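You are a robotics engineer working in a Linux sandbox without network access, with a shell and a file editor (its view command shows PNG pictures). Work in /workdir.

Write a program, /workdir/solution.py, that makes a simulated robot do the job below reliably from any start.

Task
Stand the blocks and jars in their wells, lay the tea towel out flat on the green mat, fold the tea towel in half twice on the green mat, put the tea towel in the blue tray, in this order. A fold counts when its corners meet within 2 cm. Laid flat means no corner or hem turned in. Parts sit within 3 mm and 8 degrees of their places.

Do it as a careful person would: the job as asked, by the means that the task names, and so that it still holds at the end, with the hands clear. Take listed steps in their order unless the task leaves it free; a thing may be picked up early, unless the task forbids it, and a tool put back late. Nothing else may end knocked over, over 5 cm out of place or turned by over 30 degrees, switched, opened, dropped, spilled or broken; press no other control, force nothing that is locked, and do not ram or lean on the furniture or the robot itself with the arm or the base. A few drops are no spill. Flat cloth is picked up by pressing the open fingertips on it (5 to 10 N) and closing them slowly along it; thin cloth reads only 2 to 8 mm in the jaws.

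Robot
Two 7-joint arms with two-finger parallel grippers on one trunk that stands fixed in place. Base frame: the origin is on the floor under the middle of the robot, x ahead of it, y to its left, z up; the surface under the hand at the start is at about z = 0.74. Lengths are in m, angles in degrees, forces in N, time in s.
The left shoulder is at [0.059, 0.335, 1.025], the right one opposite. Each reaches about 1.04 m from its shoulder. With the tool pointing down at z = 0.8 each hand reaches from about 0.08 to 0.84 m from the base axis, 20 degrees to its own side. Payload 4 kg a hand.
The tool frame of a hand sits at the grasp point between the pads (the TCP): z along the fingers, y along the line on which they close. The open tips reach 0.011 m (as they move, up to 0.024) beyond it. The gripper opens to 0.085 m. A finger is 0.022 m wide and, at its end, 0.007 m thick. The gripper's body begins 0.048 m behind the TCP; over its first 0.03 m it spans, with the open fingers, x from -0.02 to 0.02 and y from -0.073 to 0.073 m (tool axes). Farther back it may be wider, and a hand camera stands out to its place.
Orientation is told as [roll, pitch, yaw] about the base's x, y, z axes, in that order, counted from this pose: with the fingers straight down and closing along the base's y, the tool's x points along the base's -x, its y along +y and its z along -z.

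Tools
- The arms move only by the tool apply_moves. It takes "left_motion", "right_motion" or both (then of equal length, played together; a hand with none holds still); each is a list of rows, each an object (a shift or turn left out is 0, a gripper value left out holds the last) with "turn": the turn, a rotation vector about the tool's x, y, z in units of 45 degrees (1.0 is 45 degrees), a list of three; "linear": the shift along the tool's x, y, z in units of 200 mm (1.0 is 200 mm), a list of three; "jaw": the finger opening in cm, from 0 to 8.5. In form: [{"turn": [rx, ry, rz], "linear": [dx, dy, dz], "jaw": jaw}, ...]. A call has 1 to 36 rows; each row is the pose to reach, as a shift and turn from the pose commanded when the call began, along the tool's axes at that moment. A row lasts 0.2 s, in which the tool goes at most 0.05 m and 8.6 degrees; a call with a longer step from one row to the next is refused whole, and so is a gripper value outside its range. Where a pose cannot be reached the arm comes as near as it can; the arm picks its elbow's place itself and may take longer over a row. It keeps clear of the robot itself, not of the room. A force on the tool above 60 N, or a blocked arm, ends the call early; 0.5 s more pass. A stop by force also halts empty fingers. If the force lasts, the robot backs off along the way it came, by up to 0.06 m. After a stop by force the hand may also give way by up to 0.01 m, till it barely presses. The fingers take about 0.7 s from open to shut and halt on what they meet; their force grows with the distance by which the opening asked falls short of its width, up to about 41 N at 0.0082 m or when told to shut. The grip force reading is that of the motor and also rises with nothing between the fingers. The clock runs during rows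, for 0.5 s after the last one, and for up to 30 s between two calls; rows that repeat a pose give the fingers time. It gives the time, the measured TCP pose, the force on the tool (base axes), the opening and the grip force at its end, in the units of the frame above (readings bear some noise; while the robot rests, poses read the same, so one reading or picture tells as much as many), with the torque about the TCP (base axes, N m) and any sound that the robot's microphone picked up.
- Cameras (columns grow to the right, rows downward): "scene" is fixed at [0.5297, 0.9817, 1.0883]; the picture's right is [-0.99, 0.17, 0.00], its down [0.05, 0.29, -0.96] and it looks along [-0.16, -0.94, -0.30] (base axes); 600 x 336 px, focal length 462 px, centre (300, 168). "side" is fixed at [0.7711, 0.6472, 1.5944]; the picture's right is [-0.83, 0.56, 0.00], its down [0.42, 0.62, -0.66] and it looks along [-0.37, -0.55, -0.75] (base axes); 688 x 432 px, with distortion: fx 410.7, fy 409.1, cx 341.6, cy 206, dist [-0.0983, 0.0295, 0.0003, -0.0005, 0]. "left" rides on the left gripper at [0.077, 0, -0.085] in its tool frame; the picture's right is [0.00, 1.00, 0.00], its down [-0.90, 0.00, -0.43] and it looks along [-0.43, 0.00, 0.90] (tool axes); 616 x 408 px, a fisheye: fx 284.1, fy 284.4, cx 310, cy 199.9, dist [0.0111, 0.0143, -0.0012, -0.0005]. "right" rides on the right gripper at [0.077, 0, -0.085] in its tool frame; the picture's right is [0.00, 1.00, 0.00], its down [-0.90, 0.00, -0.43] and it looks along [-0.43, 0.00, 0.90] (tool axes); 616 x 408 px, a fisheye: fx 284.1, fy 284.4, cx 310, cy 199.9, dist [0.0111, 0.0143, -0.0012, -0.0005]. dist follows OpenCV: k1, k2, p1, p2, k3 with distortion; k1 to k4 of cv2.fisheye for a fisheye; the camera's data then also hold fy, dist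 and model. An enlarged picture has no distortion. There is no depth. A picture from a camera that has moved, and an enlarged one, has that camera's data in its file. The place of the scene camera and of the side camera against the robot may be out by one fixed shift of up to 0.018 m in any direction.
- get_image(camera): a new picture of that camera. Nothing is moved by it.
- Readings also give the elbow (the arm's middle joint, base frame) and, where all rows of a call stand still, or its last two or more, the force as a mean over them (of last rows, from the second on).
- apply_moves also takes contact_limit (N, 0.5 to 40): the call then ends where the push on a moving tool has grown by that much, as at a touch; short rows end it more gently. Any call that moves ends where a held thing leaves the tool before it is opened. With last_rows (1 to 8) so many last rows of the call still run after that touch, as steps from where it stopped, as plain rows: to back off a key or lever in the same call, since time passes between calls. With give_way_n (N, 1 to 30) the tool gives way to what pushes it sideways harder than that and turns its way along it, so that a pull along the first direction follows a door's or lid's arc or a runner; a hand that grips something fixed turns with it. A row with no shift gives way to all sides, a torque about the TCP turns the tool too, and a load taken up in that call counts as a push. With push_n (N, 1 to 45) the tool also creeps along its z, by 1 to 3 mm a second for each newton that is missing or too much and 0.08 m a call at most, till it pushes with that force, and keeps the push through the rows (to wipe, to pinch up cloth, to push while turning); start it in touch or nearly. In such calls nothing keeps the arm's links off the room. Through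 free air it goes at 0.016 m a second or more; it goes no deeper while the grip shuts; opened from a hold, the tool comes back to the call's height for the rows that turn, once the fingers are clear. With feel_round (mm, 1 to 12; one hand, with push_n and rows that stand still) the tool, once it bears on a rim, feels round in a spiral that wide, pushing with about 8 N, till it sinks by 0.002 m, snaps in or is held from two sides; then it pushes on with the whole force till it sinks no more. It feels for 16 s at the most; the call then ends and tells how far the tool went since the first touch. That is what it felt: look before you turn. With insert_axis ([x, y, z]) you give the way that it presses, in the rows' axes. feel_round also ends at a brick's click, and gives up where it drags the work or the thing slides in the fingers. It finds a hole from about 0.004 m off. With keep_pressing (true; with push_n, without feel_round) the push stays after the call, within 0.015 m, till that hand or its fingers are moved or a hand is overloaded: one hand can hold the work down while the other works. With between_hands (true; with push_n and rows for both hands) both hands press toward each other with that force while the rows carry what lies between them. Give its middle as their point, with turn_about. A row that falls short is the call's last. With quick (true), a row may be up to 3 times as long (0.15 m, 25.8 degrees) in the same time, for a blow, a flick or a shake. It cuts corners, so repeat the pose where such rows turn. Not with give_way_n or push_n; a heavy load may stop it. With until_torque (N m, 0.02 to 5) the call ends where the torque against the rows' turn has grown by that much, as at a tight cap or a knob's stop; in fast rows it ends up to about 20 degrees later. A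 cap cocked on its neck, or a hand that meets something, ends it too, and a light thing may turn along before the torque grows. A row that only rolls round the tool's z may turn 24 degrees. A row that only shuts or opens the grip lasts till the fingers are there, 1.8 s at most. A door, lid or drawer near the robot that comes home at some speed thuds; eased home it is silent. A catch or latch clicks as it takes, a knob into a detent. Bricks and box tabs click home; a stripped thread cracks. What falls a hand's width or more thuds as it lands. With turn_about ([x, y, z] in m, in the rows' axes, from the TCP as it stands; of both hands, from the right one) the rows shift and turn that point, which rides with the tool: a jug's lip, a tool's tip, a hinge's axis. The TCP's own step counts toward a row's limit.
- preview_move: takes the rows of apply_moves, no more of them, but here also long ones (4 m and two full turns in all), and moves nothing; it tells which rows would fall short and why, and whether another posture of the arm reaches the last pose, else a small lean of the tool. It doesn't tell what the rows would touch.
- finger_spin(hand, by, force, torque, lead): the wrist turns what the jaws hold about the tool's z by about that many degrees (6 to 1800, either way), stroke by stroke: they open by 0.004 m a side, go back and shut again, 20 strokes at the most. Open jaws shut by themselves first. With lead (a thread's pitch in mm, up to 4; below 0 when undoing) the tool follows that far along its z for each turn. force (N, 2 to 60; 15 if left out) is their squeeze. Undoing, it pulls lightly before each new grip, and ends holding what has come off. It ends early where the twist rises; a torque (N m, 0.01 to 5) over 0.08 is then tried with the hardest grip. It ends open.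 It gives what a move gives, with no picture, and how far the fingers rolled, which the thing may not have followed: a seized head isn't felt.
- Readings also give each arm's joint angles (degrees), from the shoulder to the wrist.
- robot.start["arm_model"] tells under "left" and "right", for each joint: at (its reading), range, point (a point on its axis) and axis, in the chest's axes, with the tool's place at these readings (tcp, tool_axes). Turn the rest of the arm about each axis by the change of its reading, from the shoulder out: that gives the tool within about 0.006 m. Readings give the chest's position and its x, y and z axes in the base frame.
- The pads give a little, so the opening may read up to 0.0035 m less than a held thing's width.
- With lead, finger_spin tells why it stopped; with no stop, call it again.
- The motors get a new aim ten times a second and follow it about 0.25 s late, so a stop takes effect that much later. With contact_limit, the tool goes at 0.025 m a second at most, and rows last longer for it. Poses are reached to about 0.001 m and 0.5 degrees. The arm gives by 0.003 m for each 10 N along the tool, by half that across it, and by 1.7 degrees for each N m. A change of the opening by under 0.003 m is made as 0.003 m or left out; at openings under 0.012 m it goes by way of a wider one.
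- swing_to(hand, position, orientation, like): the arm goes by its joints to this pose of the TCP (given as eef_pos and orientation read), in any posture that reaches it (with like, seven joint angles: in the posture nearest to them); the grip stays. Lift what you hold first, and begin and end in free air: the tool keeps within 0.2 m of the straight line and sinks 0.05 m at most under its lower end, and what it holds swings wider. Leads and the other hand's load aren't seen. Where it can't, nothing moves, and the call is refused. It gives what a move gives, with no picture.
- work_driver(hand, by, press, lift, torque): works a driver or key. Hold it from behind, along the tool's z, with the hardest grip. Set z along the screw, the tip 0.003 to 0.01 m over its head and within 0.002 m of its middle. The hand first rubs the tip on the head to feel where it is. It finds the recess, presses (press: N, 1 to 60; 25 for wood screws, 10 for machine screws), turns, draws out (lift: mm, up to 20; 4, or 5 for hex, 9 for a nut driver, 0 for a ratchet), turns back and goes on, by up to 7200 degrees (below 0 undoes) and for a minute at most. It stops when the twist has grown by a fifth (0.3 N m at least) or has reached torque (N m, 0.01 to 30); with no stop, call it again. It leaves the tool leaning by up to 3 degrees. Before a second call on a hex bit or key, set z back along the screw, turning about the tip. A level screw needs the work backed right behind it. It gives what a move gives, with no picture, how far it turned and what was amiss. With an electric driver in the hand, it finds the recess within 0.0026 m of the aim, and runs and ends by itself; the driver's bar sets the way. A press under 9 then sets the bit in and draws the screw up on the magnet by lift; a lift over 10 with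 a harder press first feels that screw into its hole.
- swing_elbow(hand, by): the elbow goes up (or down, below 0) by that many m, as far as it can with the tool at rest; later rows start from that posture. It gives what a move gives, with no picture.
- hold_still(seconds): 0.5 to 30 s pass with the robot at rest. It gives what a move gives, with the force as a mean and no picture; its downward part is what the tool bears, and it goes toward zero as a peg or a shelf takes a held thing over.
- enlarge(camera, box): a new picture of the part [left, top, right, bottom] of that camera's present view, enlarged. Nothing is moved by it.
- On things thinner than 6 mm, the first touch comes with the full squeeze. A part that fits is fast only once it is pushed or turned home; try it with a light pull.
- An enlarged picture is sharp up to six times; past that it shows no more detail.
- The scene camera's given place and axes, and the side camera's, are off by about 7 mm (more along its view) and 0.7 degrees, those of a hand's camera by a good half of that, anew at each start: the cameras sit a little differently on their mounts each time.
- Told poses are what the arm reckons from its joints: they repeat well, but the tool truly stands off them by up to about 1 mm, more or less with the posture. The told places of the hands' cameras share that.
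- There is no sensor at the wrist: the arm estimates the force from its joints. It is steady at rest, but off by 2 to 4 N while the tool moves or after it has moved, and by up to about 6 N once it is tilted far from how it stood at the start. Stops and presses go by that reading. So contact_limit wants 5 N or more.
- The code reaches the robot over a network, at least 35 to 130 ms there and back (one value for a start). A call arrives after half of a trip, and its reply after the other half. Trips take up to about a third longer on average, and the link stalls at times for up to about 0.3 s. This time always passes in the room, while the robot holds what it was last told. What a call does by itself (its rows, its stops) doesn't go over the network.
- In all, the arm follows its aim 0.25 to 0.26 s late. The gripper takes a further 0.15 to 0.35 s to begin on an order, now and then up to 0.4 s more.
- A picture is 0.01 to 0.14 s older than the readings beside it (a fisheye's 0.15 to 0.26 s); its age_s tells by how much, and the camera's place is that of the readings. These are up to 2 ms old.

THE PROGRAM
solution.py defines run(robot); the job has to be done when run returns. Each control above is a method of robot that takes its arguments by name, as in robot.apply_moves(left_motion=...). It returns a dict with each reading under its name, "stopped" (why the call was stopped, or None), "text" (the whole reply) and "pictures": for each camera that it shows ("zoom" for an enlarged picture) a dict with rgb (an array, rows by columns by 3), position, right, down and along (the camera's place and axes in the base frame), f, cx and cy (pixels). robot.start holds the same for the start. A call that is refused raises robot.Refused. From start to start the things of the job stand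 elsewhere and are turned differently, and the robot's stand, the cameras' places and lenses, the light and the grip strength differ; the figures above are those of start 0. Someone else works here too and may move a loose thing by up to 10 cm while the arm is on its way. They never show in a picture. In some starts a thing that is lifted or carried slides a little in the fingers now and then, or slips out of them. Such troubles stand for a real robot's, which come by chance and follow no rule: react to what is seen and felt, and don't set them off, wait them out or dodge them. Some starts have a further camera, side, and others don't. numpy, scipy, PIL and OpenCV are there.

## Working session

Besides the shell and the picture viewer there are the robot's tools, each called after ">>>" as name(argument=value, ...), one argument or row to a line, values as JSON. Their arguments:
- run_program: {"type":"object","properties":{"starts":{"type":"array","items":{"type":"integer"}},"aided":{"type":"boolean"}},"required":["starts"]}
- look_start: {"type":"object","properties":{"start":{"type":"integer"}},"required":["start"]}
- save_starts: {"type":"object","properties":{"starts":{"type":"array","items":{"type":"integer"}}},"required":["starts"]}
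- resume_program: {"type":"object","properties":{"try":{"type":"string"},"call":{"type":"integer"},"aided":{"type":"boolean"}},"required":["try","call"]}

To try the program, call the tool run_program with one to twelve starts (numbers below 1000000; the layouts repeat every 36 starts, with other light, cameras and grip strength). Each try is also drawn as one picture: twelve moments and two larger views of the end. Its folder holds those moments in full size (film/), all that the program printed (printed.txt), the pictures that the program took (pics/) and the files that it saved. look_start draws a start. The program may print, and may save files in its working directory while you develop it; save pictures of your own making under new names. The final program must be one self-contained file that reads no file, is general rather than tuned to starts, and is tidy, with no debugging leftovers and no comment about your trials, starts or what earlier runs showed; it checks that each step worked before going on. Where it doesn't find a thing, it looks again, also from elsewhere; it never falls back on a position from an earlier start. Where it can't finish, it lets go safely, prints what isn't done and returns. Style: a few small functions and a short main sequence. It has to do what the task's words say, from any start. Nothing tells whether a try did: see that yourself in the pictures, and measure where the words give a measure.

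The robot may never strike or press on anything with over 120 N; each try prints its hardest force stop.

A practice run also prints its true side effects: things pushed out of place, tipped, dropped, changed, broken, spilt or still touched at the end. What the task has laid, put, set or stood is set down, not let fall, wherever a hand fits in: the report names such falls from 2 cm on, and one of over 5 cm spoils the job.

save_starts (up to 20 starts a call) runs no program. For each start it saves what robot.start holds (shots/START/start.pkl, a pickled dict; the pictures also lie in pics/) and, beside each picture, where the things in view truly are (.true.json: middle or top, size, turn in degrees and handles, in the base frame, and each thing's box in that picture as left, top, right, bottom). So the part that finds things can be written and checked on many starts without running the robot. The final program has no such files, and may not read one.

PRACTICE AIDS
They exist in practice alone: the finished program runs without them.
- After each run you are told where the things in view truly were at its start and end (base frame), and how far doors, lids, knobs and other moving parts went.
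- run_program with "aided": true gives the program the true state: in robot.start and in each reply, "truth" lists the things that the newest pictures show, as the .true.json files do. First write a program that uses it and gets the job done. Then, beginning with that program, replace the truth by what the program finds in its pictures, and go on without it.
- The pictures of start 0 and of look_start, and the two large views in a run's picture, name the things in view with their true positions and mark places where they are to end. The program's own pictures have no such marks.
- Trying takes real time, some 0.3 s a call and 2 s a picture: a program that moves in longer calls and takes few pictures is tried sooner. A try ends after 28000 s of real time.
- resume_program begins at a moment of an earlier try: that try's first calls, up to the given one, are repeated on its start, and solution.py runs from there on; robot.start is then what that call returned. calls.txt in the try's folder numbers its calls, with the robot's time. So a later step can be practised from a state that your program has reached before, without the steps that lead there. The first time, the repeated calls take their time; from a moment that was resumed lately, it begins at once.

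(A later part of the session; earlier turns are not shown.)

```bash
cd /workdir; sed -n 286,462p src/towel.py
```

```text
class TowelWork:
    def __init__(self, arms, eyes, mat):
        self.arms, self.eyes, self.mat = arms, eyes, mat
        self.tray = self.find_tray()
        self.bed = Frame(mat.place(0, np.clip(self.tray_edge + 0.015 + TOWEL_LONG / 2, 0, 0.036)), mat.turn)
        self.square = {}

    @property
    def tray_edge(self):
        """How far to the left of the mat's middle the tray reaches."""
        return max(self.mat.local(self.tray.place(end * TRAY_SIZE[0] / 2, TRAY_SIZE[1] / 2))[1] for end in (1, -1))

    def find_tray(self):
        park(self.arms, "left")
        for ahead, left in ((-0.06, -0.40), (-0.06, -0.52), (-0.06, -0.28), (0.08, -0.40), (-0.18, -0.40)):
            spot = self.mat.place(ahead, left)
            tray = tray_in(self.eyes["right"].look(at(spot, TRAY_TOP), -180, 0.38, 40), spot)
            if tray:
                return tray
        raise Trouble("the blue tray was not found")

    def gap_to_tray(self, place):
        return (np.abs(self.tray.local(place)) - TRAY_SIZE / 2).max()

    def look(self, hand, spot, z=TABLE_Z + 0.002):
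        towel = Towel(self.eyes[hand].look(at(spot, TABLE_Z), self.mat.turn - 180, 0.40, 38, 11), self.mat, spot, z)
        dbg_towel(self, towel)
        return towel

    def survey(self):
        """Sees the whole towel, wherever on the table it lies."""
        def look(spot):
            hand = "right" if self.gap_to_tray(spot) < 0.03 else "left"
            park(self.arms, OTHER[hand])
            return self.look(hand, spot)

        for spot in (self.mat.middle, self.tray.middle, self.mat.place(0.25), self.mat.place(0, 0.15)):
            try:
                towel = look(spot)
                return look(towel.middle) if towel.is_cut_off else towel
            except Trouble:
                continue
        raise Trouble("the towel was not found")

    def touch_pose(self, hand, pinch):
        """The pose in which the fingertips just meet the cloth, clear of the tray's rim."""
        yaw = easy_yaw(hand, pinch.middle, heading(pinch.way) + 90, near=pinch.yaw)
        gap = min(self.gap_to_tray(pinch.middle + end * (pinch.width / 2 + 0.008) * pinch.way) for end in (1, -1))
        point = at(pinch.middle + self.tray.left * max(0.012 - gap, 0), pinch.level)
        if self.gap_to_tray(pinch.middle) < 0:
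            point = at(pinch.middle, TRAY_FLOOR + 0.008)
        pose = Pose(point + (tip_reach(pinch.width) + 0.0005) * UP, yaw, pinch.lean, pinch.width)
        pose = reachable(hand, pose, left_of(pinch.way))
        sideways = pose.lean - (pose.lean @ pinch.way) * pinch.way
        rise = 0.0001 * np.linalg.norm(pose.lean) + 0.0005 * abs(pose.lean @ pinch.way)
        return pose.moved(at(0.0002 * sideways - 0.02 * pose.axes[:2, 2], rise))

    def can_reach(self, pinches):
        return all(arm_margin(hand, self.touch_pose(hand, pinch)) > -4 for hand, pinch in pinches.items())

    def touch_down(self, pinches):
        poses = {hand: self.touch_pose(hand, pinch) for hand, pinch in pinches.items()}
        for hand in sorted(poses, key=lambda hand: hand != "left"):
            if pinches[hand].hem is not None:
                self.square[hand] = poses[hand].yaw - wrap(heading(pinches[hand].hem) - heading(-SIDE[hand] * self.mat.left))
            self.arms.travel(hand, reachable(hand, poses[hand].moved(0.06 * UP)))
        self.arms.go({hand: pose.moved(0.01 * UP) for hand, pose in poses.items()})
        self.arms.move(poses, step=0.005)

    def work_fingers(self, pinches, shares, push):
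        """Closes or spreads the fingertips along the cloth; a share is the opening as a part of the pinch's width."""
        def row(pose, pinch, share):
            done = shares[0] - share
            return pose.moved(at(pinch.shift * done, 0), jaw=pinch.width * share, lean=pose.lean + pinch.way * pinch.tilt * done)

        return self.arms.play({hand: [row(self.arms.pose(hand), pinch, share) for share in shares]
                               for hand, pinch in pinches.items()}, push_n=push)

    def pinch(self, pinches, steps=3):
        self.touch_down(pinches)
        share = 1.0
        for _ in range(3):
            if not self.work_fingers(pinches, (share, *np.linspace(share, 0, steps + 1), 0), 7):
                break
            share = min(max(self.arms.width(hand) / pinch.width for hand, pinch in pinches.items()), 1.0)
        if max(self.arms.width(hand) for hand in pinches) > 0.01:
            self.arms.rest()
        self.check_hold(pinches)

    def sweep(self, strokes, spread):
        self.touch_down(strokes)
        self.work_fingers(strokes, (1, 1, 1, *np.linspace(1, spread, int(3 * spread))), 7)
        self.rise(0.06, strokes)

    def check_hold(self, hands):
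        for hand in hands:
            if self.arms.width(hand) < 0.0009:
                raise Trouble(f"the {hand} hand has no cloth")

    def rise(self, height, hands=HANDS):
        self.arms.go({hand: reachable(hand, self.arms.pose(hand).moved(height * UP)) for hand in hands}, step=0.03)

    def release(self, hands=HANDS):
        self.arms.set_jaws({hand: 0.035 for hand in hands})
        self.rise(0.06, hands)

    def carry(self, middles, line, span=None, step=0.03, lean=np.zeros(2)):
        """Takes both hands through the middle points, on `line` (from right to left); `span` also squares them up."""
        poses = {hand: self.arms.pose(hand) for hand in HANDS}
        between = poses["left"].pos - poses["right"].pos
        half = at(line, 0) * (span or min(np.linalg.norm(between), 0.42)) / 2
        yaws = self.square if span else {hand: pose.yaw + wrap(heading(line) - heading(between))
                                         for hand, pose in poses.items()}
        self.arms.go({hand: [reachable(hand, Pose(middle + SIDE[hand] * half, yaws[hand], lean)) for middle in middles]
                      for hand in HANDS}, step=step)
        self.check_hold(HANDS)

    def stretch(self, line, most, slack):
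        """Moves the hands apart till the cloth between them is taut, and back by `slack`."""
        def apart(by):
            return {hand: self.arms.pose(hand).moved(at(line, 0) * SIDE[hand] * by / 2) for hand in HANDS}

        self.arms.move(apart(most), step=0.004, contact_limit=5)
        log('taut', float(np.linalg.norm(self.arms.pose('left').pos-self.arms.pose('right').pos)))
        self.arms.move(apart(-slack))

    def drape(self, end, way, line, hang, travel, span=None, lean=np.zeros(2)):
        """Lets what hangs from both hands trail onto the table, the hands going along `way` to `end`."""
        start, top = end - way * travel, TABLE_Z + hang + 0.025
        here = (self.arms.pose("left").pos + self.arms.pose("right").pos) / 2
        self.carry(np.linspace(at((here[:2] + 2 * start) / 3, top + 0.02), at(start, top), 3), line, span, lean=lean)
        if span:
            self.stretch(line, 0.48 - span, 0.01)
        else:
            self.arms.rest()
        slope = np.linspace(at(start + way * 0.03, top - 0.03), at(end - way * 0.03, TOUCH_Z + 0.028), 6)
        self.carry([*slope, at(end, TOUCH_Z + 0.009)], line, step=0.02, lean=lean)

    def trail(self, hand, hang):
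        """Hangs the towel from one hand, at most `hang` long, and trails it onto the mat toward that hand's side."""
        ahead = np.clip(0.47 - self.mat.middle[0], -0.07, 0.05)

        def stations(*places):
            return {hand: [reachable(hand, Pose(at(self.bed.place(ahead, SIDE[hand] * left), TABLE_Z + hang + rise), self.square[hand]))
                           for left, rise in places]}

        self.rise(0.1, [hand])
        self.arms.go(stations((-0.12, -0.2), (-0.12, -0.08), (-0.12, 0.04)), step=0.035)
        self.arms.rest(1.0)
        self.arms.go(stations((-0.07, -0.01), (0.06, -0.11), (0.20, -0.21)), step=0.022)
        self.check_hold([hand])

    def take_tail(self, hand):
        """Takes the end of the towel that trails from the other hand."""
        towel = self.look(hand, self.mat.place(self.mat.local(self.arms.pose(OTHER[hand]).pos[:2])[0], SIDE[hand] * 0.08))
        tail = towel.rim[np.argmax(SIDE[hand] * towel.rim @ self.mat.left)]
        if SIDE[hand] * self.bed.local(tail)[1] < -0.08:
            raise Trouble("the towel does not hang out")
        tips = [tip for tip in towel.corners if np.linalg.norm(tip.place - tail) < 0.03]
        if tips and -SIDE[hand] * tips[0].hem @ self.mat.left > 0.3:
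            self.pinch({hand: corner_pinch(tips[0])})
        else:
            nearby = towel.mask & (np.linalg.norm(towel.top.xy - tail, axis=2) < 0.06)
            self.pinch({hand: tip_pinch(tail, unit(towel.top.xy[nearby].mean(0) - tail))})
        self.rise(0.12, [hand])

    def holds_on(self, towel, tips):
        """For each tip within reach, the best first: the hand, its pinch and the side of the hem that the cloth is on."""
        holds = []
        for tip in [*tips, Tip(towel.middle, self.mat.left, self.mat.left, 0.0)]:
            if tip.is_corner:
                hand = "left" if tip.hem @ self.mat.left < 0 else "right"
                side = np.sign(left_of(tip.hem) @ tip.side) * SIDE[hand]
                holds.append((9 + tip.likeness + 0.1 * side, hand, corner_pinch(tip), side, True))
            hand = "left" if self.bed.local(tip.place)[1] > 0 else "right"
            merit = np.linalg.norm(tip.place - towel.middle) + 0.05 * tip.likeness
```

```bash
cd /workdir; cat src/core.py
```

```text
"""Seat the printing blocks and ink jars, then flatten the tea towel, fold it twice and put it in the tray."""
from dataclasses import dataclass, field, replace
from itertools import product, takewhile

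import cv2
import numpy as np
from scipy import ndimage
from scipy.optimize import least_squares
from scipy.spatial.transform import Rotation

HANDS = ("left", "right")
SIDE = {"left": 1, "right": -1}
OTHER = {"left": "right", "right": "left"}
SHOULDER = {"left": np.array([0.06, 0.33, 1.025]), "right": np.array([0.06, -0.33, 1.025])}
UPPER_ARM, FOREARM, HAND_LENGTH = 0.4208, 0.3143, 0.3095
FINGERS_DOWN = np.diag([-1.0, 1.0, -1.0])
UP = np.array([0.0, 0.0, 1.0])
TABLE_Z = 0.74
FREE_Z = 0.90
WIDE = 0.085


class Trouble(Exception):
    """A step did not work out."""


# ---------------------------------------------------------------- geometry

def unit(v):
    return np.asarray(v, float) / max(np.linalg.norm(v), 1e-12)


def heading(v):
    return float(np.degrees(np.arctan2(v[1], v[0])))


def direction(degrees):
    return np.array([np.cos(np.radians(degrees)), np.sin(np.radians(degrees))])


def left_of(v):
    return np.array([-v[1], v[0]])


def at(xy, z):
    return np.array([xy[0], xy[1], z])


def wrap(angle, period=360.0):
    return (angle + period / 2) % period - period / 2


def turn(rotation_vector):
    return Rotation.from_rotvec(rotation_vector).as_matrix()


def about_z(degrees):
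    return turn(UP * np.radians(degrees))


def leaning(lean):
    """The turn that swings the downward direction toward `lean` (x, y), by its length in degrees."""
    return turn(np.radians([lean[1], -lean[0], 0.0]))


def lean_of(downward):
    return unit(downward[:2]) * np.degrees(np.arccos(np.clip(-unit(downward)[2], -1, 1)))


# ---------------------------------------------------------------- the arms

@dataclass
class Pose:
    """A tool pose. The yaw is not wrapped, so a move between two poses winds the wrist the intended way."""
    pos: np.ndarray
    yaw: float
    lean: np.ndarray = field(default_factory=lambda: np.zeros(2))
    jaw: float = None

    @property
    def axes(self):
        return leaning(self.lean) @ about_z(self.yaw) @ FINGERS_DOWN

    def moved(self, shift, **changes):
        return replace(self, pos=self.pos + shift, **changes)

    def toward(self, other, share):
        return Pose(self.pos + (other.pos - self.pos) * share, self.yaw + (other.yaw - self.yaw) * share,
                    self.lean + (other.lean - self.lean) * share, other.jaw)


def pose_from(pos, axes, near_yaw):
    lean = lean_of(axes[:, 2])
    yaw = heading((leaning(lean).T @ axes @ FINGERS_DOWN)[:, 0])
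    return Pose(np.array(pos, float), near_yaw + wrap(yaw - near_yaw), lean)


def easy_yaw(hand, pos, yaw, period=180.0, near=None):
    """Of the yaws equal to `yaw` modulo `period`, one well inside the wrist's range (the nearest to `near`)."""
    middle = heading(np.asarray(pos)[:2] - SHOULDER[hand][:2]) - 180
    options = middle + wrap(yaw - middle, period) + period * np.arange(-6, 7)
    options = options[np.abs(options - middle) <= max(150, period / 2)]
    return float(options[np.argmin(np.abs(options - (middle if near is None else near)))])


def posture(hand, pose):
    """The wrist's distance from the shoulder and rough joint angles for a pose, with the elbow up."""
    to_wrist = pose.pos - HAND_LENGTH * pose.axes[:, 2] - SHOULDER[hand]
    span, azimuth = np.linalg.norm(to_wrist), heading(to_wrist)
    shoulder_angle, wrist_angle = (np.degrees(np.arccos(np.clip((a * a + span * span - b * b) / (2 * a * span), -1, 1)))
                                   for a, b in ((UPPER_ARM, FOREARM), (FOREARM, UPPER_ARM)))
    upper_arm = np.degrees(np.arccos(to_wrist[2] / span)) - shoulder_angle
    elbow = shoulder_angle + wrist_angle
    forearm = at(direction(azimuth) * np.sin(np.radians(upper_arm + elbow)), np.cos(np.radians(upper_arm + elbow)))
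    wrist = np.degrees(np.arccos(np.clip(forearm @ pose.axes[:, 2], -1, 1)))
    return span, [-SIDE[hand] * azimuth, upper_arm, 0.0, elbow, 0.0, wrist, SIDE[hand] * (azimuth - 180 - pose.yaw)]


def arm_margin(hand, pose):
    """How far, roughly in degrees, the joints stay from their awkward ends; below 0 the pose is out of easy reach."""
    span, joints = posture(hand, pose)
    return min((0.712 - span) * 400, (span - 0.262) * 400, joints[1] - 6, 112 - joints[5])


def reachable(hand, pose, way=None):
    """The pose, with the fingers leaning as far as its reach needs: along `way`, or else in line with the shoulder."""
    way = unit((pose.pos - SHOULDER[hand])[:2] if way is None else way)
    options = (replace(pose, lean=pose.lean + way * extra) for extra in sorted(range(-50, 62), key=abs))
    return max(options, key=lambda option: min(arm_margin(hand, option), 0))


def tip_reach(opening):
    """How far the fingertips reach beyond the tool's point."""
    return 0.025 - 0.014 * (opening / WIDE) ** 2.6


def hand_boxes(pose, opening):
    """The corners of boxes round the two pads, the two fingers, the gripper's body and its camera."""
    tip, half = tip_reach(opening), opening / 2
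    spans = [((-0.0115, 0.0115), (side * half, side * (half + 0.008)), (tip - 0.04, tip)) for side in (1, -1)]
    spans += [((-0.013, 0.013), (side * half, side * (half + 0.022)), (tip - 0.07, tip - 0.022)) for side in (1, -1)]
    spans += [((-0.035, 0.035), (-0.06, 0.06), (-0.16, -0.05)), ((0.05, 0.105), (-0.03, 0.03), (-0.13, -0.07))]
    return np.array([list(product(*span)) for span in spans]) @ pose.axes.T + pose.pos


class Arms:
    """The robot with its latest readings, driven by poses in the base frame."""

    def __init__(self, robot):
        self.robot = robot
        self.reading = robot.start
        self.yaw = {hand: 0.0 for hand in HANDS}

    def pose(self, hand):
        axes = Rotation.from_euler("xyz", self.reading[hand + "_orientation"], degrees=True).as_matrix()
        return pose_from(self.reading[hand + "_eef_pos"], axes @ FINGERS_DOWN, self.yaw[hand])

    def width(self, hand):
        return self.reading[hand + "_width"]

    def force(self, hand):
        return np.array(self.reading[hand + "_ft_force"])

    def rest(self, seconds=0.5):
        self.reading = self.robot.hold_still(seconds=seconds)

    def play(self, paths, **options):
        """Runs one call of rows through the given poses; tells why it was stopped, if it was."""
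        motions = {}
        for hand, path in paths.items():
            start = self.pose(hand)
            motions[hand + "_motion"] = [self.row(start, pose) for pose in path]
        try:
            self.reading = self.robot.apply_moves(**motions, **options)
        except self.robot.Refused as refusal:
            raise Trouble(f"a move was refused ({refusal})")
        for hand, path in paths.items():
            self.yaw[hand] = min(path, key=lambda pose: np.linalg.norm(pose.axes - self.pose(hand).axes)).yaw
        return self.reading["stopped"]

    @staticmethod
    def row(start, pose):
        row = {"linear": (start.axes.T @ (pose.pos - start.pos) / 0.2).tolist(),
               "turn": (Rotation.from_matrix(start.axes.T @ pose.axes).as_rotvec() / (np.pi / 4)).tolist()}
        if pose.jaw is not None:
            row["jaw"] = float(np.clip(pose.jaw, 0, WIDE) * 100)
        return row

    def move(self, goals, step=0.045, **options):
        """Takes each hand through its poses in step with the other; tells why it was stopped, if it was."""
        legs = {hand: [self.pose(hand)] + (goal if isinstance(goal, list) else [goal]) for hand, goal in goals.items()}
        paths = {hand: [] for hand in legs}
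        for i in range(1, max(map(len, legs.values()))):
            ends = {hand: (leg[min(i, len(leg)) - 1], leg[min(i, len(leg) - 1)]) for hand, leg in legs.items()}
            count = max(self.rows_between(a, b, step) for a, b in ends.values())
            for hand, (a, b) in ends.items():
                paths[hand] += [a.toward(b, (k + 1) / count) for k in range(count)]
        total = len(next(iter(paths.values())))
        size = int(np.ceil(total / np.ceil(total / 36)))
        for first in range(0, total, size):
            part = {hand: path[first:first + size] for hand, path in paths.items()}
            stopped = self.play(part, **options)
            if stopped:
                return stopped
            if any(self.rows_between(self.pose(hand), path[-1], 0.012, 4.0) > 1 for hand, path in part.items()):
                return "fell short"
        return None

    @staticmethod
    def rows_between(a, b, step, degrees=8.2):
        angle = np.hypot(b.yaw - a.yaw, np.linalg.norm(b.lean - a.lean))
        stretch = 1 + 0.3 * np.sin(np.radians(max(np.linalg.norm(a.lean), np.linalg.norm(b.lean)) / 2))
        return max(1, int(np.ceil(np.linalg.norm(b.pos - a.pos) / step)), int(np.ceil(angle * stretch / degrees)))

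    def go(self, goals, **options):
        """A move that has to arrive."""
        stopped = self.move(goals, **options)
        if stopped == "fell short" or (stopped and "left the tool" in stopped and all(self.width(hand) > 0.03 for hand in goals)):
            last = {hand: goal[-1] if isinstance(goal, list) else goal for hand, goal in goals.items()}
            stopped = self.move(last, **options)
        if stopped:
            raise Trouble(f"the arm did not arrive ({stopped})")

    def swing(self, hand, pose):
        """Takes a hand through free air to a pose, joint by joint, and leaves its elbow up."""
        angles = Rotation.from_matrix(pose.axes @ FINGERS_DOWN).as_euler("xyz", degrees=True)
        try:
            self.reading = self.robot.swing_to(hand=hand, position=pose.pos.tolist(), orientation=angles.tolist(),
                                               like=[float(angle) for angle in posture(hand, pose)[1]])
        except self.robot.Refused:
            return self.go({hand: pose})
        self.yaw[hand] = pose.yaw
        if self.reading["stopped"]:
            raise Trouble(f"the arm did not arrive ({self.reading['stopped']})")

    def travel(self, hand, pose):
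        """Takes a hand up, across in free air and down to a pose."""
        here = self.pose(hand)
        if here.pos[2] < FREE_Z - 0.01:
            self.go({hand: reachable(hand, replace(here, pos=at(here.pos, FREE_Z)))})
        self.swing(hand, reachable(hand, replace(pose, pos=at(pose.pos, max(pose.pos[2], FREE_Z)))))
        if pose.pos[2] < FREE_Z or (pose.jaw is not None and abs(pose.jaw - self.width(hand)) > 0.003):
            self.go({hand: pose})

    def set_jaws(self, widths):
        self.play({hand: [replace(self.pose(hand), jaw=width)] * 2 for hand, width in widths.items()})
```

```bash
cd /workdir; cat src/dev.py src/xlib.py src/e11.py src/e16.py src/e17.py src/e9.py; cat dg.sh rl.sh
```

```text
# ======== dev only
import time, pickle, os, sys
def log(*a):
    with open('log.txt','a') as f: print(*[np.round(x,4).tolist() if isinstance(x,np.ndarray) else (round(x,4) if isinstance(x,float) else x) for x in a], file=f)
class Spy:
    def __init__(s, robot): s._r=robot; s.start=robot.start; s.Refused=robot.Refused; s.n=0
    def __getattr__(s, name):
        def f(**kw):
            t=time.time(); s.n+=1
            try: out=getattr(s._r,name)(**kw)
            except s.Refused as e:
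                log('#',s.n,name,'REFUSED',e); raise
            extra=[l[:150] for l in out['text'].split('\n') if 'short' in l or 'sound' in l or 'felt' in l]
            hs=[h for h in HANDS if h+'_motion' in kw or kw.get('hand')==h]
            st=' | '.join('%s %s %s F%s w%.4f g%.0f e%s'%(h[0],out[h+'_eef_pos'],out[h+'_orientation'],out[h+'_ft_force'],out[h+'_width'],out[h+'_grip_force'],np.round(out[h+'_elbow'],2).tolist()) for h in hs).replace(', ',' ')
            log('#',s.n,name if name!='apply_moves' else 'mv','%.0fs'%(time.time()-t),out.get('time_s') or '',st,(out.get('stopped') or '')[:70],extra or '')
            s.last=out
            return out
        return f
def start_arms(robot):
    a=Arms(Spy(robot))
    if 'left_eef_pos' not in robot.start or robot.start['time_s']>0:
        a.rest()
        for h,s in (('left',-1),('right',1)):
            az=heading(a.pose(h).pos[:2]-SHOULDER[h][:2]); a.yaw[h]=az-180+s*(-1)*0+ (a.reading[h+'_joint angles'][6]*s)
    return a
def truth_towel(a, cam='side'):
    o=a.robot.get_image(camera=cam)
    t=[t for t in o['truth'] if t['name']=='tea towel'][0]
    log('TOWEL',t['own_corners'],t['lies_open'],t['top_z']); return np.array(t['own_corners'])
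def dbg_truth(w, tag=''):
    if 'truth' not in w.arms.robot.start: return
    o=w.arms.robot.get_image(camera='side' if 'side' in w.arms.robot.start['pictures'] else 'scene')
    for t in o.get('truth',[]):
        if t['name']=='tea towel': log('TOWEL',tag,str((np.array(t['own_corners'])*1000).round().astype(int).tolist()).replace(', ',' '),t['lies_open'],t['top_z'])
def draw_towel(t):
    im=np.clip(t.top.rgb,0,255).astype(np.uint8)[...,::-1].copy(); px=lambda p: tuple(((p-t.top.corner)*1000).round().astype(int).tolist())
    cv2.polylines(im,[((t.rim-t.top.corner)*1000).round().astype(np.int32)],True,(255,0,255),1)
    for k in t.tips:
        cv2.circle(im,px(k.place),6,(0,0,255) if k.is_corner else (255,0,0),2); cv2.line(im,px(k.place),px(k.place+0.03*k.hem),(0,255,255),1)
    for a,b in filter(None,[t.long_hem(t.tips)]): cv2.line(im,px(a.place),px(b.place),(255,255,0),1)
    return im.transpose(1,0,2)[::-1,::-1][20:-10,50:-80].copy()
def dbg_towel(w,t):
    n=w.arms.robot.n; cv2.imwrite('t%03d.jpg'%n,draw_towel(t))
    log('SEE',n,'area %.2f'%(t.area/TOWEL_LONG/TOWEL_SHORT),'tips',[round(float(k.likeness),2) for k in t.tips],'motifs',len(t.motifs),'hems',[(round(h.fault*1000),round(h.length*1000)) for h in t.spread_hems()],'cut' if t.is_cut_off else '')
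    for x in w.arms.robot.last.get('truth',[]):
        if x['name']=='tea towel':
            c=np.array(x['own_corners'])*1000; d=lambda i,j:int(np.linalg.norm(c[i]-c[j]))
            log('TOWEL',str(c.round().astype(int).tolist()).replace(', ',' '),x['lies_open'],x['top_z'],'| 01',d(0,1),'23',d(2,3),'12',d(1,2),'30',d(3,0))
def draw_things(view,things):
    im=np.clip(view.rgb,0,255).astype(np.uint8)[...,::-1].copy(); im[view.clear<0.5]//=2
    for t in things:
        _,_,px,n=t.model.sighted(view,t.axes[None],t.place[None])
        for p,q in zip(px,n):
            d=left_of(q)*2; cv2.line(im,tuple(np.int32((p-d)*16).tolist()),tuple(np.int32((p+d)*16).tolist()),(255,0,0),1,cv2.LINE_AA,4)
    return im
def dbg_parts(w,tag,parts,views,prior=None):
    n=w.arms.robot.n; cv2.imwrite('p%03d_%s.jpg'%(n,tag),np.hstack([cv2.resize(draw_things(v,parts),(616,616)) for v in views]))
    T=[t for t in w.arms.robot.last.get('truth',[]) if 'ink' in t['name'] or t['name'].endswith('block')]
    pickle.dump(dict(views=[({k:v for k,v in x.picture.items() if k!='rgb'},) for x in views],mount=w.eye.mount,gain=w.eye.gain,tool=w.arms.pose(HAND).__dict__,width=w.arms.width(HAND),parts=[(p.kind.name,p.axes,p.place) for p in parts],holder=(w.holder.axes,w.holder.place),truth=T),open('p%03d_%s.pkl'%(n,tag),'wb'))
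    if tag=='wells': return
    if not parts: log(tag,n,'nothing')
    for p in parts:
        c=p.point([-0.0057*(p.kind.period==120)*-1,0,0.021 if p.kind.is_jar else 0.02]); s='%s %d %s tilt %.0f sc %.2f'%(tag,n,p.kind.name[:5],p.tilt,p.score(views))
        if T:
            q=min(T,key=lambda t:np.linalg.norm(t['centre']-c))
            s+=' | %s tilt %d d %s yaw %.1f'%(q['name'][:5],q['tilt'],((c-q['centre'])*1000).round(1).tolist(),wrap(heading(p.axes[:,0])-q['yaw'],30))
        if prior: A=w.arms.pose(HAND).axes; s+=' | slid %s %s'%((A.T@(p.point(UP*HEAD_HEIGHT)-prior.point(UP*HEAD_HEIGHT))*1000).round(1).tolist(),np.degrees(A.T@Rotation.from_matrix(p.axes@prior.axes.T).as_rotvec()).round(1).tolist())
        log(s)
def resumed(robot, r):
    import re, glob, json
    r='/workdir/runs/'+r; L=open(r+'/log.txt').read(); cals=re.findall(r'CAL (\[.*?\]) (\[.*?\])',L); b=eval(cals[0][1]); mat=Frame(np.array(b[3:5]),b[5])
    arms=start_arms(robot); robot.start['pictures']=dict(robot.start.get('pictures') or {})
    eyes={}; Z=sorted(glob.glob(r+'/pics/*zoom.png'))
    for h,(a,b),z in zip(HANDS,cals,(Z[0],Z[8])):
        o=arms.robot.get_image(camera=h); robot.start['pictures'][h]=o['pictures'][h]
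        e=eyes[h]=Eye(arms,h); e.mount=np.r_[np.radians(eval(a)),eval(b)[:3]]
        d={k:np.array(v) if isinstance(v,list) else v for k,v in json.load(open(z[:-4]+'.json')).items()}; d['rgb']=cv2.imread(z)[...,::-1].copy(); v=View(d); e.gain=MAT_COLOUR/np.median(v.rgb[green_patch(v)],0)
    if 'truth' in o: robot.start['truth']=o['truth']
    return arms,eyes,mat
RUN=int(os.path.basename(os.getcwd())[:3])
def dbg_now(self,tag):
    if 'truth' not in self.arms.robot.start: return
    for _ in range(2):
        for t in self.arms.robot.last.get('truth',[]):
            if t['name']=='tea towel': return log('NOW',tag,str((np.array(t['own_corners'])*1000).round().astype(int).tolist()).replace(', ',' '),t['top_z'],'hands',*[(self.arms.pose(h).pos*1000).round().astype(int).tolist() for h in HANDS])
        self.arms.robot.get_image(camera='scene')
def dbg_spots(w,view,px):
    im=np.clip(view.rgb,0,255).astype(np.uint8)[...,::-1].copy(); im[view.clear<0.5]//=2
    for p in px: cv2.circle(im,tuple(np.int32(p).tolist()),1,(255,0,255),-1)
    cv2.imwrite('b%03d.jpg'%w.arms.robot.n,im)
def dbg_side(w,tag,spot,half=0.12):
    if not VAR.get('pics'): return
    r=w.arms.robot
    if 'sc' not in r.__dict__: r.sc=r.get_image(camera='scene')['pictures']['scene']
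    P=r.sc; d=np.array(spot)-P['position']; z=d@P['along']; u=P['cx']+P['f']*(d@P['right'])/z; v=P['cy']+P['f']*(d@P['down'])/z; h=half*P['f']/z
    o=r.enlarge(camera='scene',box=[int(u-h),int(v-h*0.6),int(u+h),int(v+h*0.4)])
    im=o['pictures']['zoom']['rgb'][...,::-1].copy(); cv2.putText(im,tag,(5,25),0,0.9,(255,0,255),2); cv2.imwrite('s%03d.jpg'%r.n,im)
import re
START=int(os.getcwd().split('start')[-1])
def rel(self,tag):
    for _ in range(2):
        for t in self.arms.robot.last.get('truth',[]):
            if t['name']=='tea towel':
                c=np.array(t['own_corners'])*1000; m=c.mean(0); d=np.linalg.norm(c[:,None]-c,axis=2).max()
                return log('REL',tag,str((c-[m[0],m[1],741]).round().astype(int).tolist()).replace(', ',' '),'at',m[:2].round().astype(int).tolist(),'spread %.0f'%d,'w',*[round(self.arms.width(h)*1000,1) for h in HANDS])
        self.arms.robot.get_image(camera='scene')
def setup(robot,run='028'):
    log(VAR)
    arms,eyes,mat=resumed(robot,'%s_start%d'%(run,START))
    w=TowelWork.__new__(TowelWork); w.arms,w.eyes,w.mat,w.bed,w.square=arms,eyes,mat,mat,{}
    t=eval(re.search(r'TRAY (\[.*?\]) (\S+)',open('/workdir/runs/%s_start%d/log.txt'%(run,START)).read()).expand(r'(\1,\2)')); w.tray=Frame(np.array(t[0]),t[1])
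    return w
def pinch2(self,pinches,steps,push):
    self.touch_down(pinches)
    self.work_fingers(pinches,(1,1,1,*np.linspace(1,0,steps+1),0),push)
    if max(self.arms.width(hand) for hand in pinches) > 0.01: self.arms.rest()
    self.check_hold(pinches)
def across(self,towel,spot,w,insets):
    line=towel.frame()[1]
    return {hand: Pinch(towel.edge(spot,SIDE[hand]*line)-inset*SIDE[hand]*line,left_of(line),yaw,width=w) for hand,yaw,inset in zip(HANDS,(-90,-270),insets)}
def lefthand(self,z=0.76): return at(self.arms.pose('left').pos[:2]+[0,0.015],z)
def mid(self): return (self.arms.pose('left').pos+self.arms.pose('right').pos)/2
def look2(self):
    spot=mid(self)[:2]+[0.06,0]; park(self.arms,'right'); return Towel(self.eyes['left'].look(at(spot,TABLE_Z),self.mat.turn-180,0.40,38,11),self.mat,spot,TABLE_Z+0.004)
def H(self,towel,w=0.055,steps=16,push=7,insets=(0.016,0.016),lean=0):
    middle,line=towel.frame()
    row=towel.motifs[np.argsort(np.abs((towel.motifs-middle)@left_of(line)))[:3]].mean(0)
    log('row-middle',(row-middle)*1000)
    pinch2(self,across(self,towel,row+VAR.get('b',0)*self.mat.ahead,w,insets),steps,push); rel(self,'pinched'); dbg_side(self,'H pinched',lefthand(self),0.06)
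    self.rise(0.17); self.arms.rest(); rel(self,'hang'); dbg_side(self,'H hang',lefthand(self,0.84),0.2)
    lay(self,at(middle+[-0.04,0],0),0.15,lean)
def lay(self,end,hang,lean=0):
    way=-self.mat.ahead; end=end[:2]; L=np.array([lean,0.])
    self.carry([at(end-way*0.16,TABLE_Z+hang+0.035)],self.mat.left)
    self.carry([at(end-way*0.14,TABLE_Z+hang+0.01),at(end-way*0.08,TABLE_Z+0.03+hang*0.55),at(end-way*0.03,TOUCH_Z+0.03),at(end,TOUCH_Z+0.009)],self.mat.left,step=0.015,lean=L)
    rel(self,'down'); dbg_side(self,'down',lefthand(self)+[0.06,0,0],0.1)
    spot=lefthand(self)+[0.06,0,0]
    self.release(); rel(self,'off'); dbg_side(self,'off',spot,0.1)
def Tmid(self,towel,w=0.055,gap=0.012,steps=16,push=8,insets=(0.018,0.018)):
    middle,line=towel.frame(); out=left_of(line)
    e=towel.edge(middle,out)
    pinch2(self,across(self,towel,e-(gap+w/2)*out,w,insets),steps,push); rel(self,'T pinched'); dbg_side(self,'T pinched',lefthand(self),0.06)
    self.rise(0.14); self.arms.rest(); rel(self,'T hang'); dbg_side(self,'T hang',lefthand(self,0.84),0.17)
    lay(self,at(e-(gap+w/2)*out,0),0.158-gap-w)
def edge2(self,towel,side,over,w,inset=0.016,tilt=0,lean=3.5):
    middle,line=towel.frame(); outward=-side*left_of(line); P={}
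    for hand,yaw in (("left",-90),("right",-270)):
        end=towel.edge(towel.edge(middle,outward)-0.03*outward,SIDE[hand]*line)
        e=towel.edge(end-inset*SIDE[hand]*line,outward)
        P[hand]=Pinch(e-(over+w/2)*outward,-outward,yaw,-outward*w/2,width=w,lean=-lean*outward*(over<0),tilt=tilt)
    return P,outward
def iron(self,hems,outward,back=0.045,push=4,sweep=0.06):
    P={h:Pinch(e-back*outward,outward,y,width=0.002) for (h,e),y in zip(hems.items(),(-90,-270))}
    poses={h:reachable(h,Pose(at(p.middle,TOUCH_Z+0.011),self.arms.pose(h).yaw,jaw=0.0),self.mat.left) for h,p in P.items()}
    self.arms.go({h:p.moved(0.04*UP) for h,p in poses.items()}); self.arms.set_jaws({h:0.0 for h in HANDS}); self.arms.go(poses,step=0.01)
    self.arms.play({h:[self.arms.pose(h).moved(at(outward*sweep/2*s,0),jaw=sweep*s) for s in (0,0,0,0,*np.linspace(0,1,9))] for h in HANDS},push_n=push)
    self.rise(0.05)
def C(self,towel,side,over,w,short=0.008,low=0.012,tilt=0,push=7):
    spot=at(towel.middle+0.11*self.mat.left,0.75)
    P,outward=edge2(self,towel,side,over,w,tilt=tilt); pinch2(self,P,13,push)
    dbg_side(self,'pinched',lefthand(self),0.06); rel(self,'pinched')
    starts={hand:self.arms.pose(hand) for hand in HANDS}
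    hems={hand:towel.edge(pose.pos[:2],-outward) for hand,pose in starts.items()}
    spans={hand:hems[hand]+(over+w+short)*outward-pose.pos[:2] for hand,pose in starts.items()}
    top=0.158-over-w-0.012
    def arc(*shares):
        self.arms.go({hand:[reachable(hand,replace(pose,pos=at(pose.pos[:2]+s*spans[hand],TOUCH_Z+0.003+top*np.sin(np.pi*s)**0.9+low*s),lean=np.zeros(2))) for s in shares] for hand,pose in starts.items()},step=0.015)
    arc(0.05,0.1,0.16,0.22,0.3,0.4,0.5,0.6,0.7,0.8,0.9,0.95,1)
    view=spot-at(outward*0.09,0)
    dbg_side(self,'down',view,0.1); rel(self,'down')
    self.arms.play({hand:[self.arms.pose(hand).moved(at(-outward*shift,0),jaw=jaw) for shift,jaw in ((0,0.01),(0,0.025),(0.002,0.045),(0.005,0.065),(0.008,0.08),(0.008,0.08))] for hand in HANDS})
    dbg_side(self,'open',view,0.1); rel(self,'open')
    self.rise(0.05); rel(self,'off'); dbg_side(self,'off',view,0.1)
    iron(self,hems,-outward); rel(self,'ironed'); dbg_side(self,'ironed',view,0.1)
def T2(self,towel,side,over,w,push=8,inset=0.02,tilt=0,lean=7):
    P,outward=edge2(self,towel,side,over,w,inset,tilt,lean); pinch2(self,P,16,push)
    rel(self,'T pinched'); dbg_side(self,'T pinched',lefthand(self),0.06)
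    end=mid(self); hang=0.158-over-w
    self.rise(0.14); self.arms.rest(); rel(self,'T hang'); dbg_side(self,'T hang',lefthand(self,0.84),0.17)
    end=end[:2]-outward*0.03
    self.carry([at(end-outward*0.13,TABLE_Z+hang+0.035)],self.mat.left)
    self.carry([at(end-outward*0.11,TABLE_Z+hang+0.01),at(end-outward*0.07,TABLE_Z+0.03+hang*0.55),at(end-outward*0.03,TOUCH_Z+0.03),at(end,TOUCH_Z+0.009)],self.mat.left,step=0.015)
    spot=lefthand(self)-at(outward*0.03,0); rel(self,'down'); dbg_side(self,'down',spot,0.1)
    self.arms.play({hand:[self.arms.pose(hand).moved(at(outward*shift,0),jaw=jaw) for shift,jaw in ((0,0.01),(0.004,0.025),(0.01,0.045),(0.016,0.065),(0.022,0.08),(0.022,0.08))] for hand in HANDS})
    self.rise(0.05); rel(self,'off'); dbg_side(self,'off',spot,0.1)

def dbg_x(w,tag,half=0.1,z=0.76):
    if 'truth' in w.arms.robot.start: rel(w,tag)
    dbg_side(w,tag,lefthand(w,z),half) if w.arms.pose('left').pos[2]<w.arms.pose('right').pos[2]+0.05 else dbg_side(w,tag,at(w.arms.pose('right').pos[:2]+[0,0.08],z),half*1.5)
def dbg_rel(w,tag):
    if 'truth' in w.arms.robot.start: rel(w,tag)
def dbg_tray(top,ev,tray,shift):
    im=np.clip(top.rgb,0,255).astype(np.uint8)[...,::-1].copy(); e=cv2.cvtColor(np.uint8(127+100*ev),cv2.COLOR_GRAY2BGR)
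    for I in (im,e):
        cv2.polylines(I,[np.int32([(tray.place(a*TRAY_SIZE[0]/2,b*TRAY_SIZE[1]/2)+shift-top.corner)*1000 for a,b in ((1,1),(1,-1),(-1,-1),(-1,1))])],True,(255,0,255),1)
    log('tray shift',shift*1000); cv2.imwrite('y%d.jpg'%len([f for f in os.listdir('.') if f[0]=='y']),np.hstack([I.transpose(1,0,2)[::-1,::-1] for I in (im,e)]))
VAR=dict(steps=16,tries=2,bias=-0.0005,pics=1,out=0.036,over=0.004)
def run(robot):
    arms=start_arms(robot); log(VAR)
    try:
        eyes,mat=set_up_eyes(arms)
        log('== PARTS'); TowelWork(arms,eyes,mat).finish(); log('== DONE')
    except Exception as e:
        import traceback; log(traceback.format_exc()[-500:])
VAR=dict(steps=12,tries=1,bias=-0.001,pics=1,out=0.036,over=0.003)
def run(robot):
    try:
        w=setup(robot); towel=w.survey(); rel(w,'start')
        towel=w.fold_again(towel); w.tray=w.find_tray(); w.into_tray(towel)
    except Exception as e:
        import traceback; log(traceback.format_exc()[-700:])
VAR=dict(steps=12,tries=1,bias=0,pics=1,out=0.036,over=0.003)
def corners(w):
    for _ in range(2):
        for t in w.arms.robot.last.get('truth',[]):
            if t['name']=='tea towel': return np.array(t['own_corners'])
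        w.arms.robot.get_image(camera='scene')
def hang(w,width,steps,dF,dN,inset=0.015,lean=0):
    c=corners(w)[:,:2]; pairs=sorted([(0,1),(3,2)],key=lambda p:-c[list(p),0].mean()); P={}
    for hand,p,d,s in zip(HANDS,pairs,(dF,dN),(1,-1)):
        a,b=sorted(p,key=lambda j:-c[j,1]); u=unit(c[a]-c[b])
        P[hand]=Pinch((c[a]+c[b])/2+d/1000*u+s*inset*left_of(u),u,width=width/1000,lean=np.array([lean,0.]))
    w.pinch(P,steps); dbg_side(w,'%d %d %d %d'%(width,steps,dF,dN),w.arms.pose('right').pos,0.04)
    W=[w.arms.width(h)*1000 for h in HANDS]; w.rise(0.26); w.arms.rest(0.5); r=corners(w); out=[]
    for hand,p in zip(HANDS,pairs):
        a,b=sorted(p,key=lambda j:-c[j,1]); h=w.arms.pose(hand).pos
        out.append('dz %+.0f dx %+.0f len %.0f'%((r[b,2]-r[a,2])*1000,(r[a,0]-r[b,0])*1000,(h[2]-r[[a,b],2].mean())*1000))
    log('HANG',width,steps,dF,dN,inset,lean,'w',np.round(W,1),*out)
PLAN={78:(48,3,7,-7),79:(40,3,7,-7),80:(33,3,7,-7),81:(48,3,4,-4,0.015,20),82:(38,3,4,-4,0.015,20)}
def run(robot):
    try:
        w=setup(robot); hang(w,*PLAN[RUN])
    except Exception as e:
        import traceback; log(traceback.format_exc()[-700:])
VAR=dict(steps=16,tries=2,bias=-0.0005,pics=1,out=0.036,over=0.004)
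def run(robot):
    arms=start_arms(robot); log(VAR)
    try:
        eyes,mat=set_up_eyes(arms)
        global SEARCH_SPOTS
        try: PartsWork(arms,eyes['left'],mat).fill_wells()
        except Trouble as e: log('PARTS FAILED',e)
        except Exception as e:
            import traceback; log(traceback.format_exc()[-700:]); arms.set_jaws({'left':0.05})
        log('== PARTS'); TowelWork(arms,eyes,mat).finish(); log('== DONE')
    except Exception as e:
        import traceback; log(traceback.format_exc()[-500:])
cd /workdir; date +%T; for d in runs/$1_*; do echo -n "${d: -3} "; grep '^==' $d/log.txt | cut -c4- | tr '\n' ' '; echo; grep -E '^REL checked|^REL T off|^shape|^gap|^TROUBLE|Trouble:|Error|FAILED|^skew' $d/log.txt | sed -e 's/ w [0-9. ]*$//' -e 's/^REL //' -e 's/\(\.[0-9]\)[0-9]*/\1/g' -e 's/\.0\b//g' -e 's/, / /g' | cut -c1-120 | awk '/^(shape|gap|skew)/{printf " %s",$0;next}{printf "\n   %s",$0}'; echo; grep '^tray shift' $d/log.txt | sed 's/tray shift//;s/\(\.[0-9]\)[0-9]*/\1/g' | tr '\n' ' '; echo; done | grep -v '^$'
cd /workdir; date +%T; for R in runs/$1_*; do grep -v "^#\|^SEE\|^TOWEL\|^{" $R/log.txt | cut -c1-170; grep "short\|REFUSED\|force" $R/log.txt | grep "^#" | sed 's/F\[[^]]*\]//g' | cut -c1-250; done; python3 mont.py v/m.png ${2:-4} ${3:-390} runs/$1_*/s*.jpg
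```

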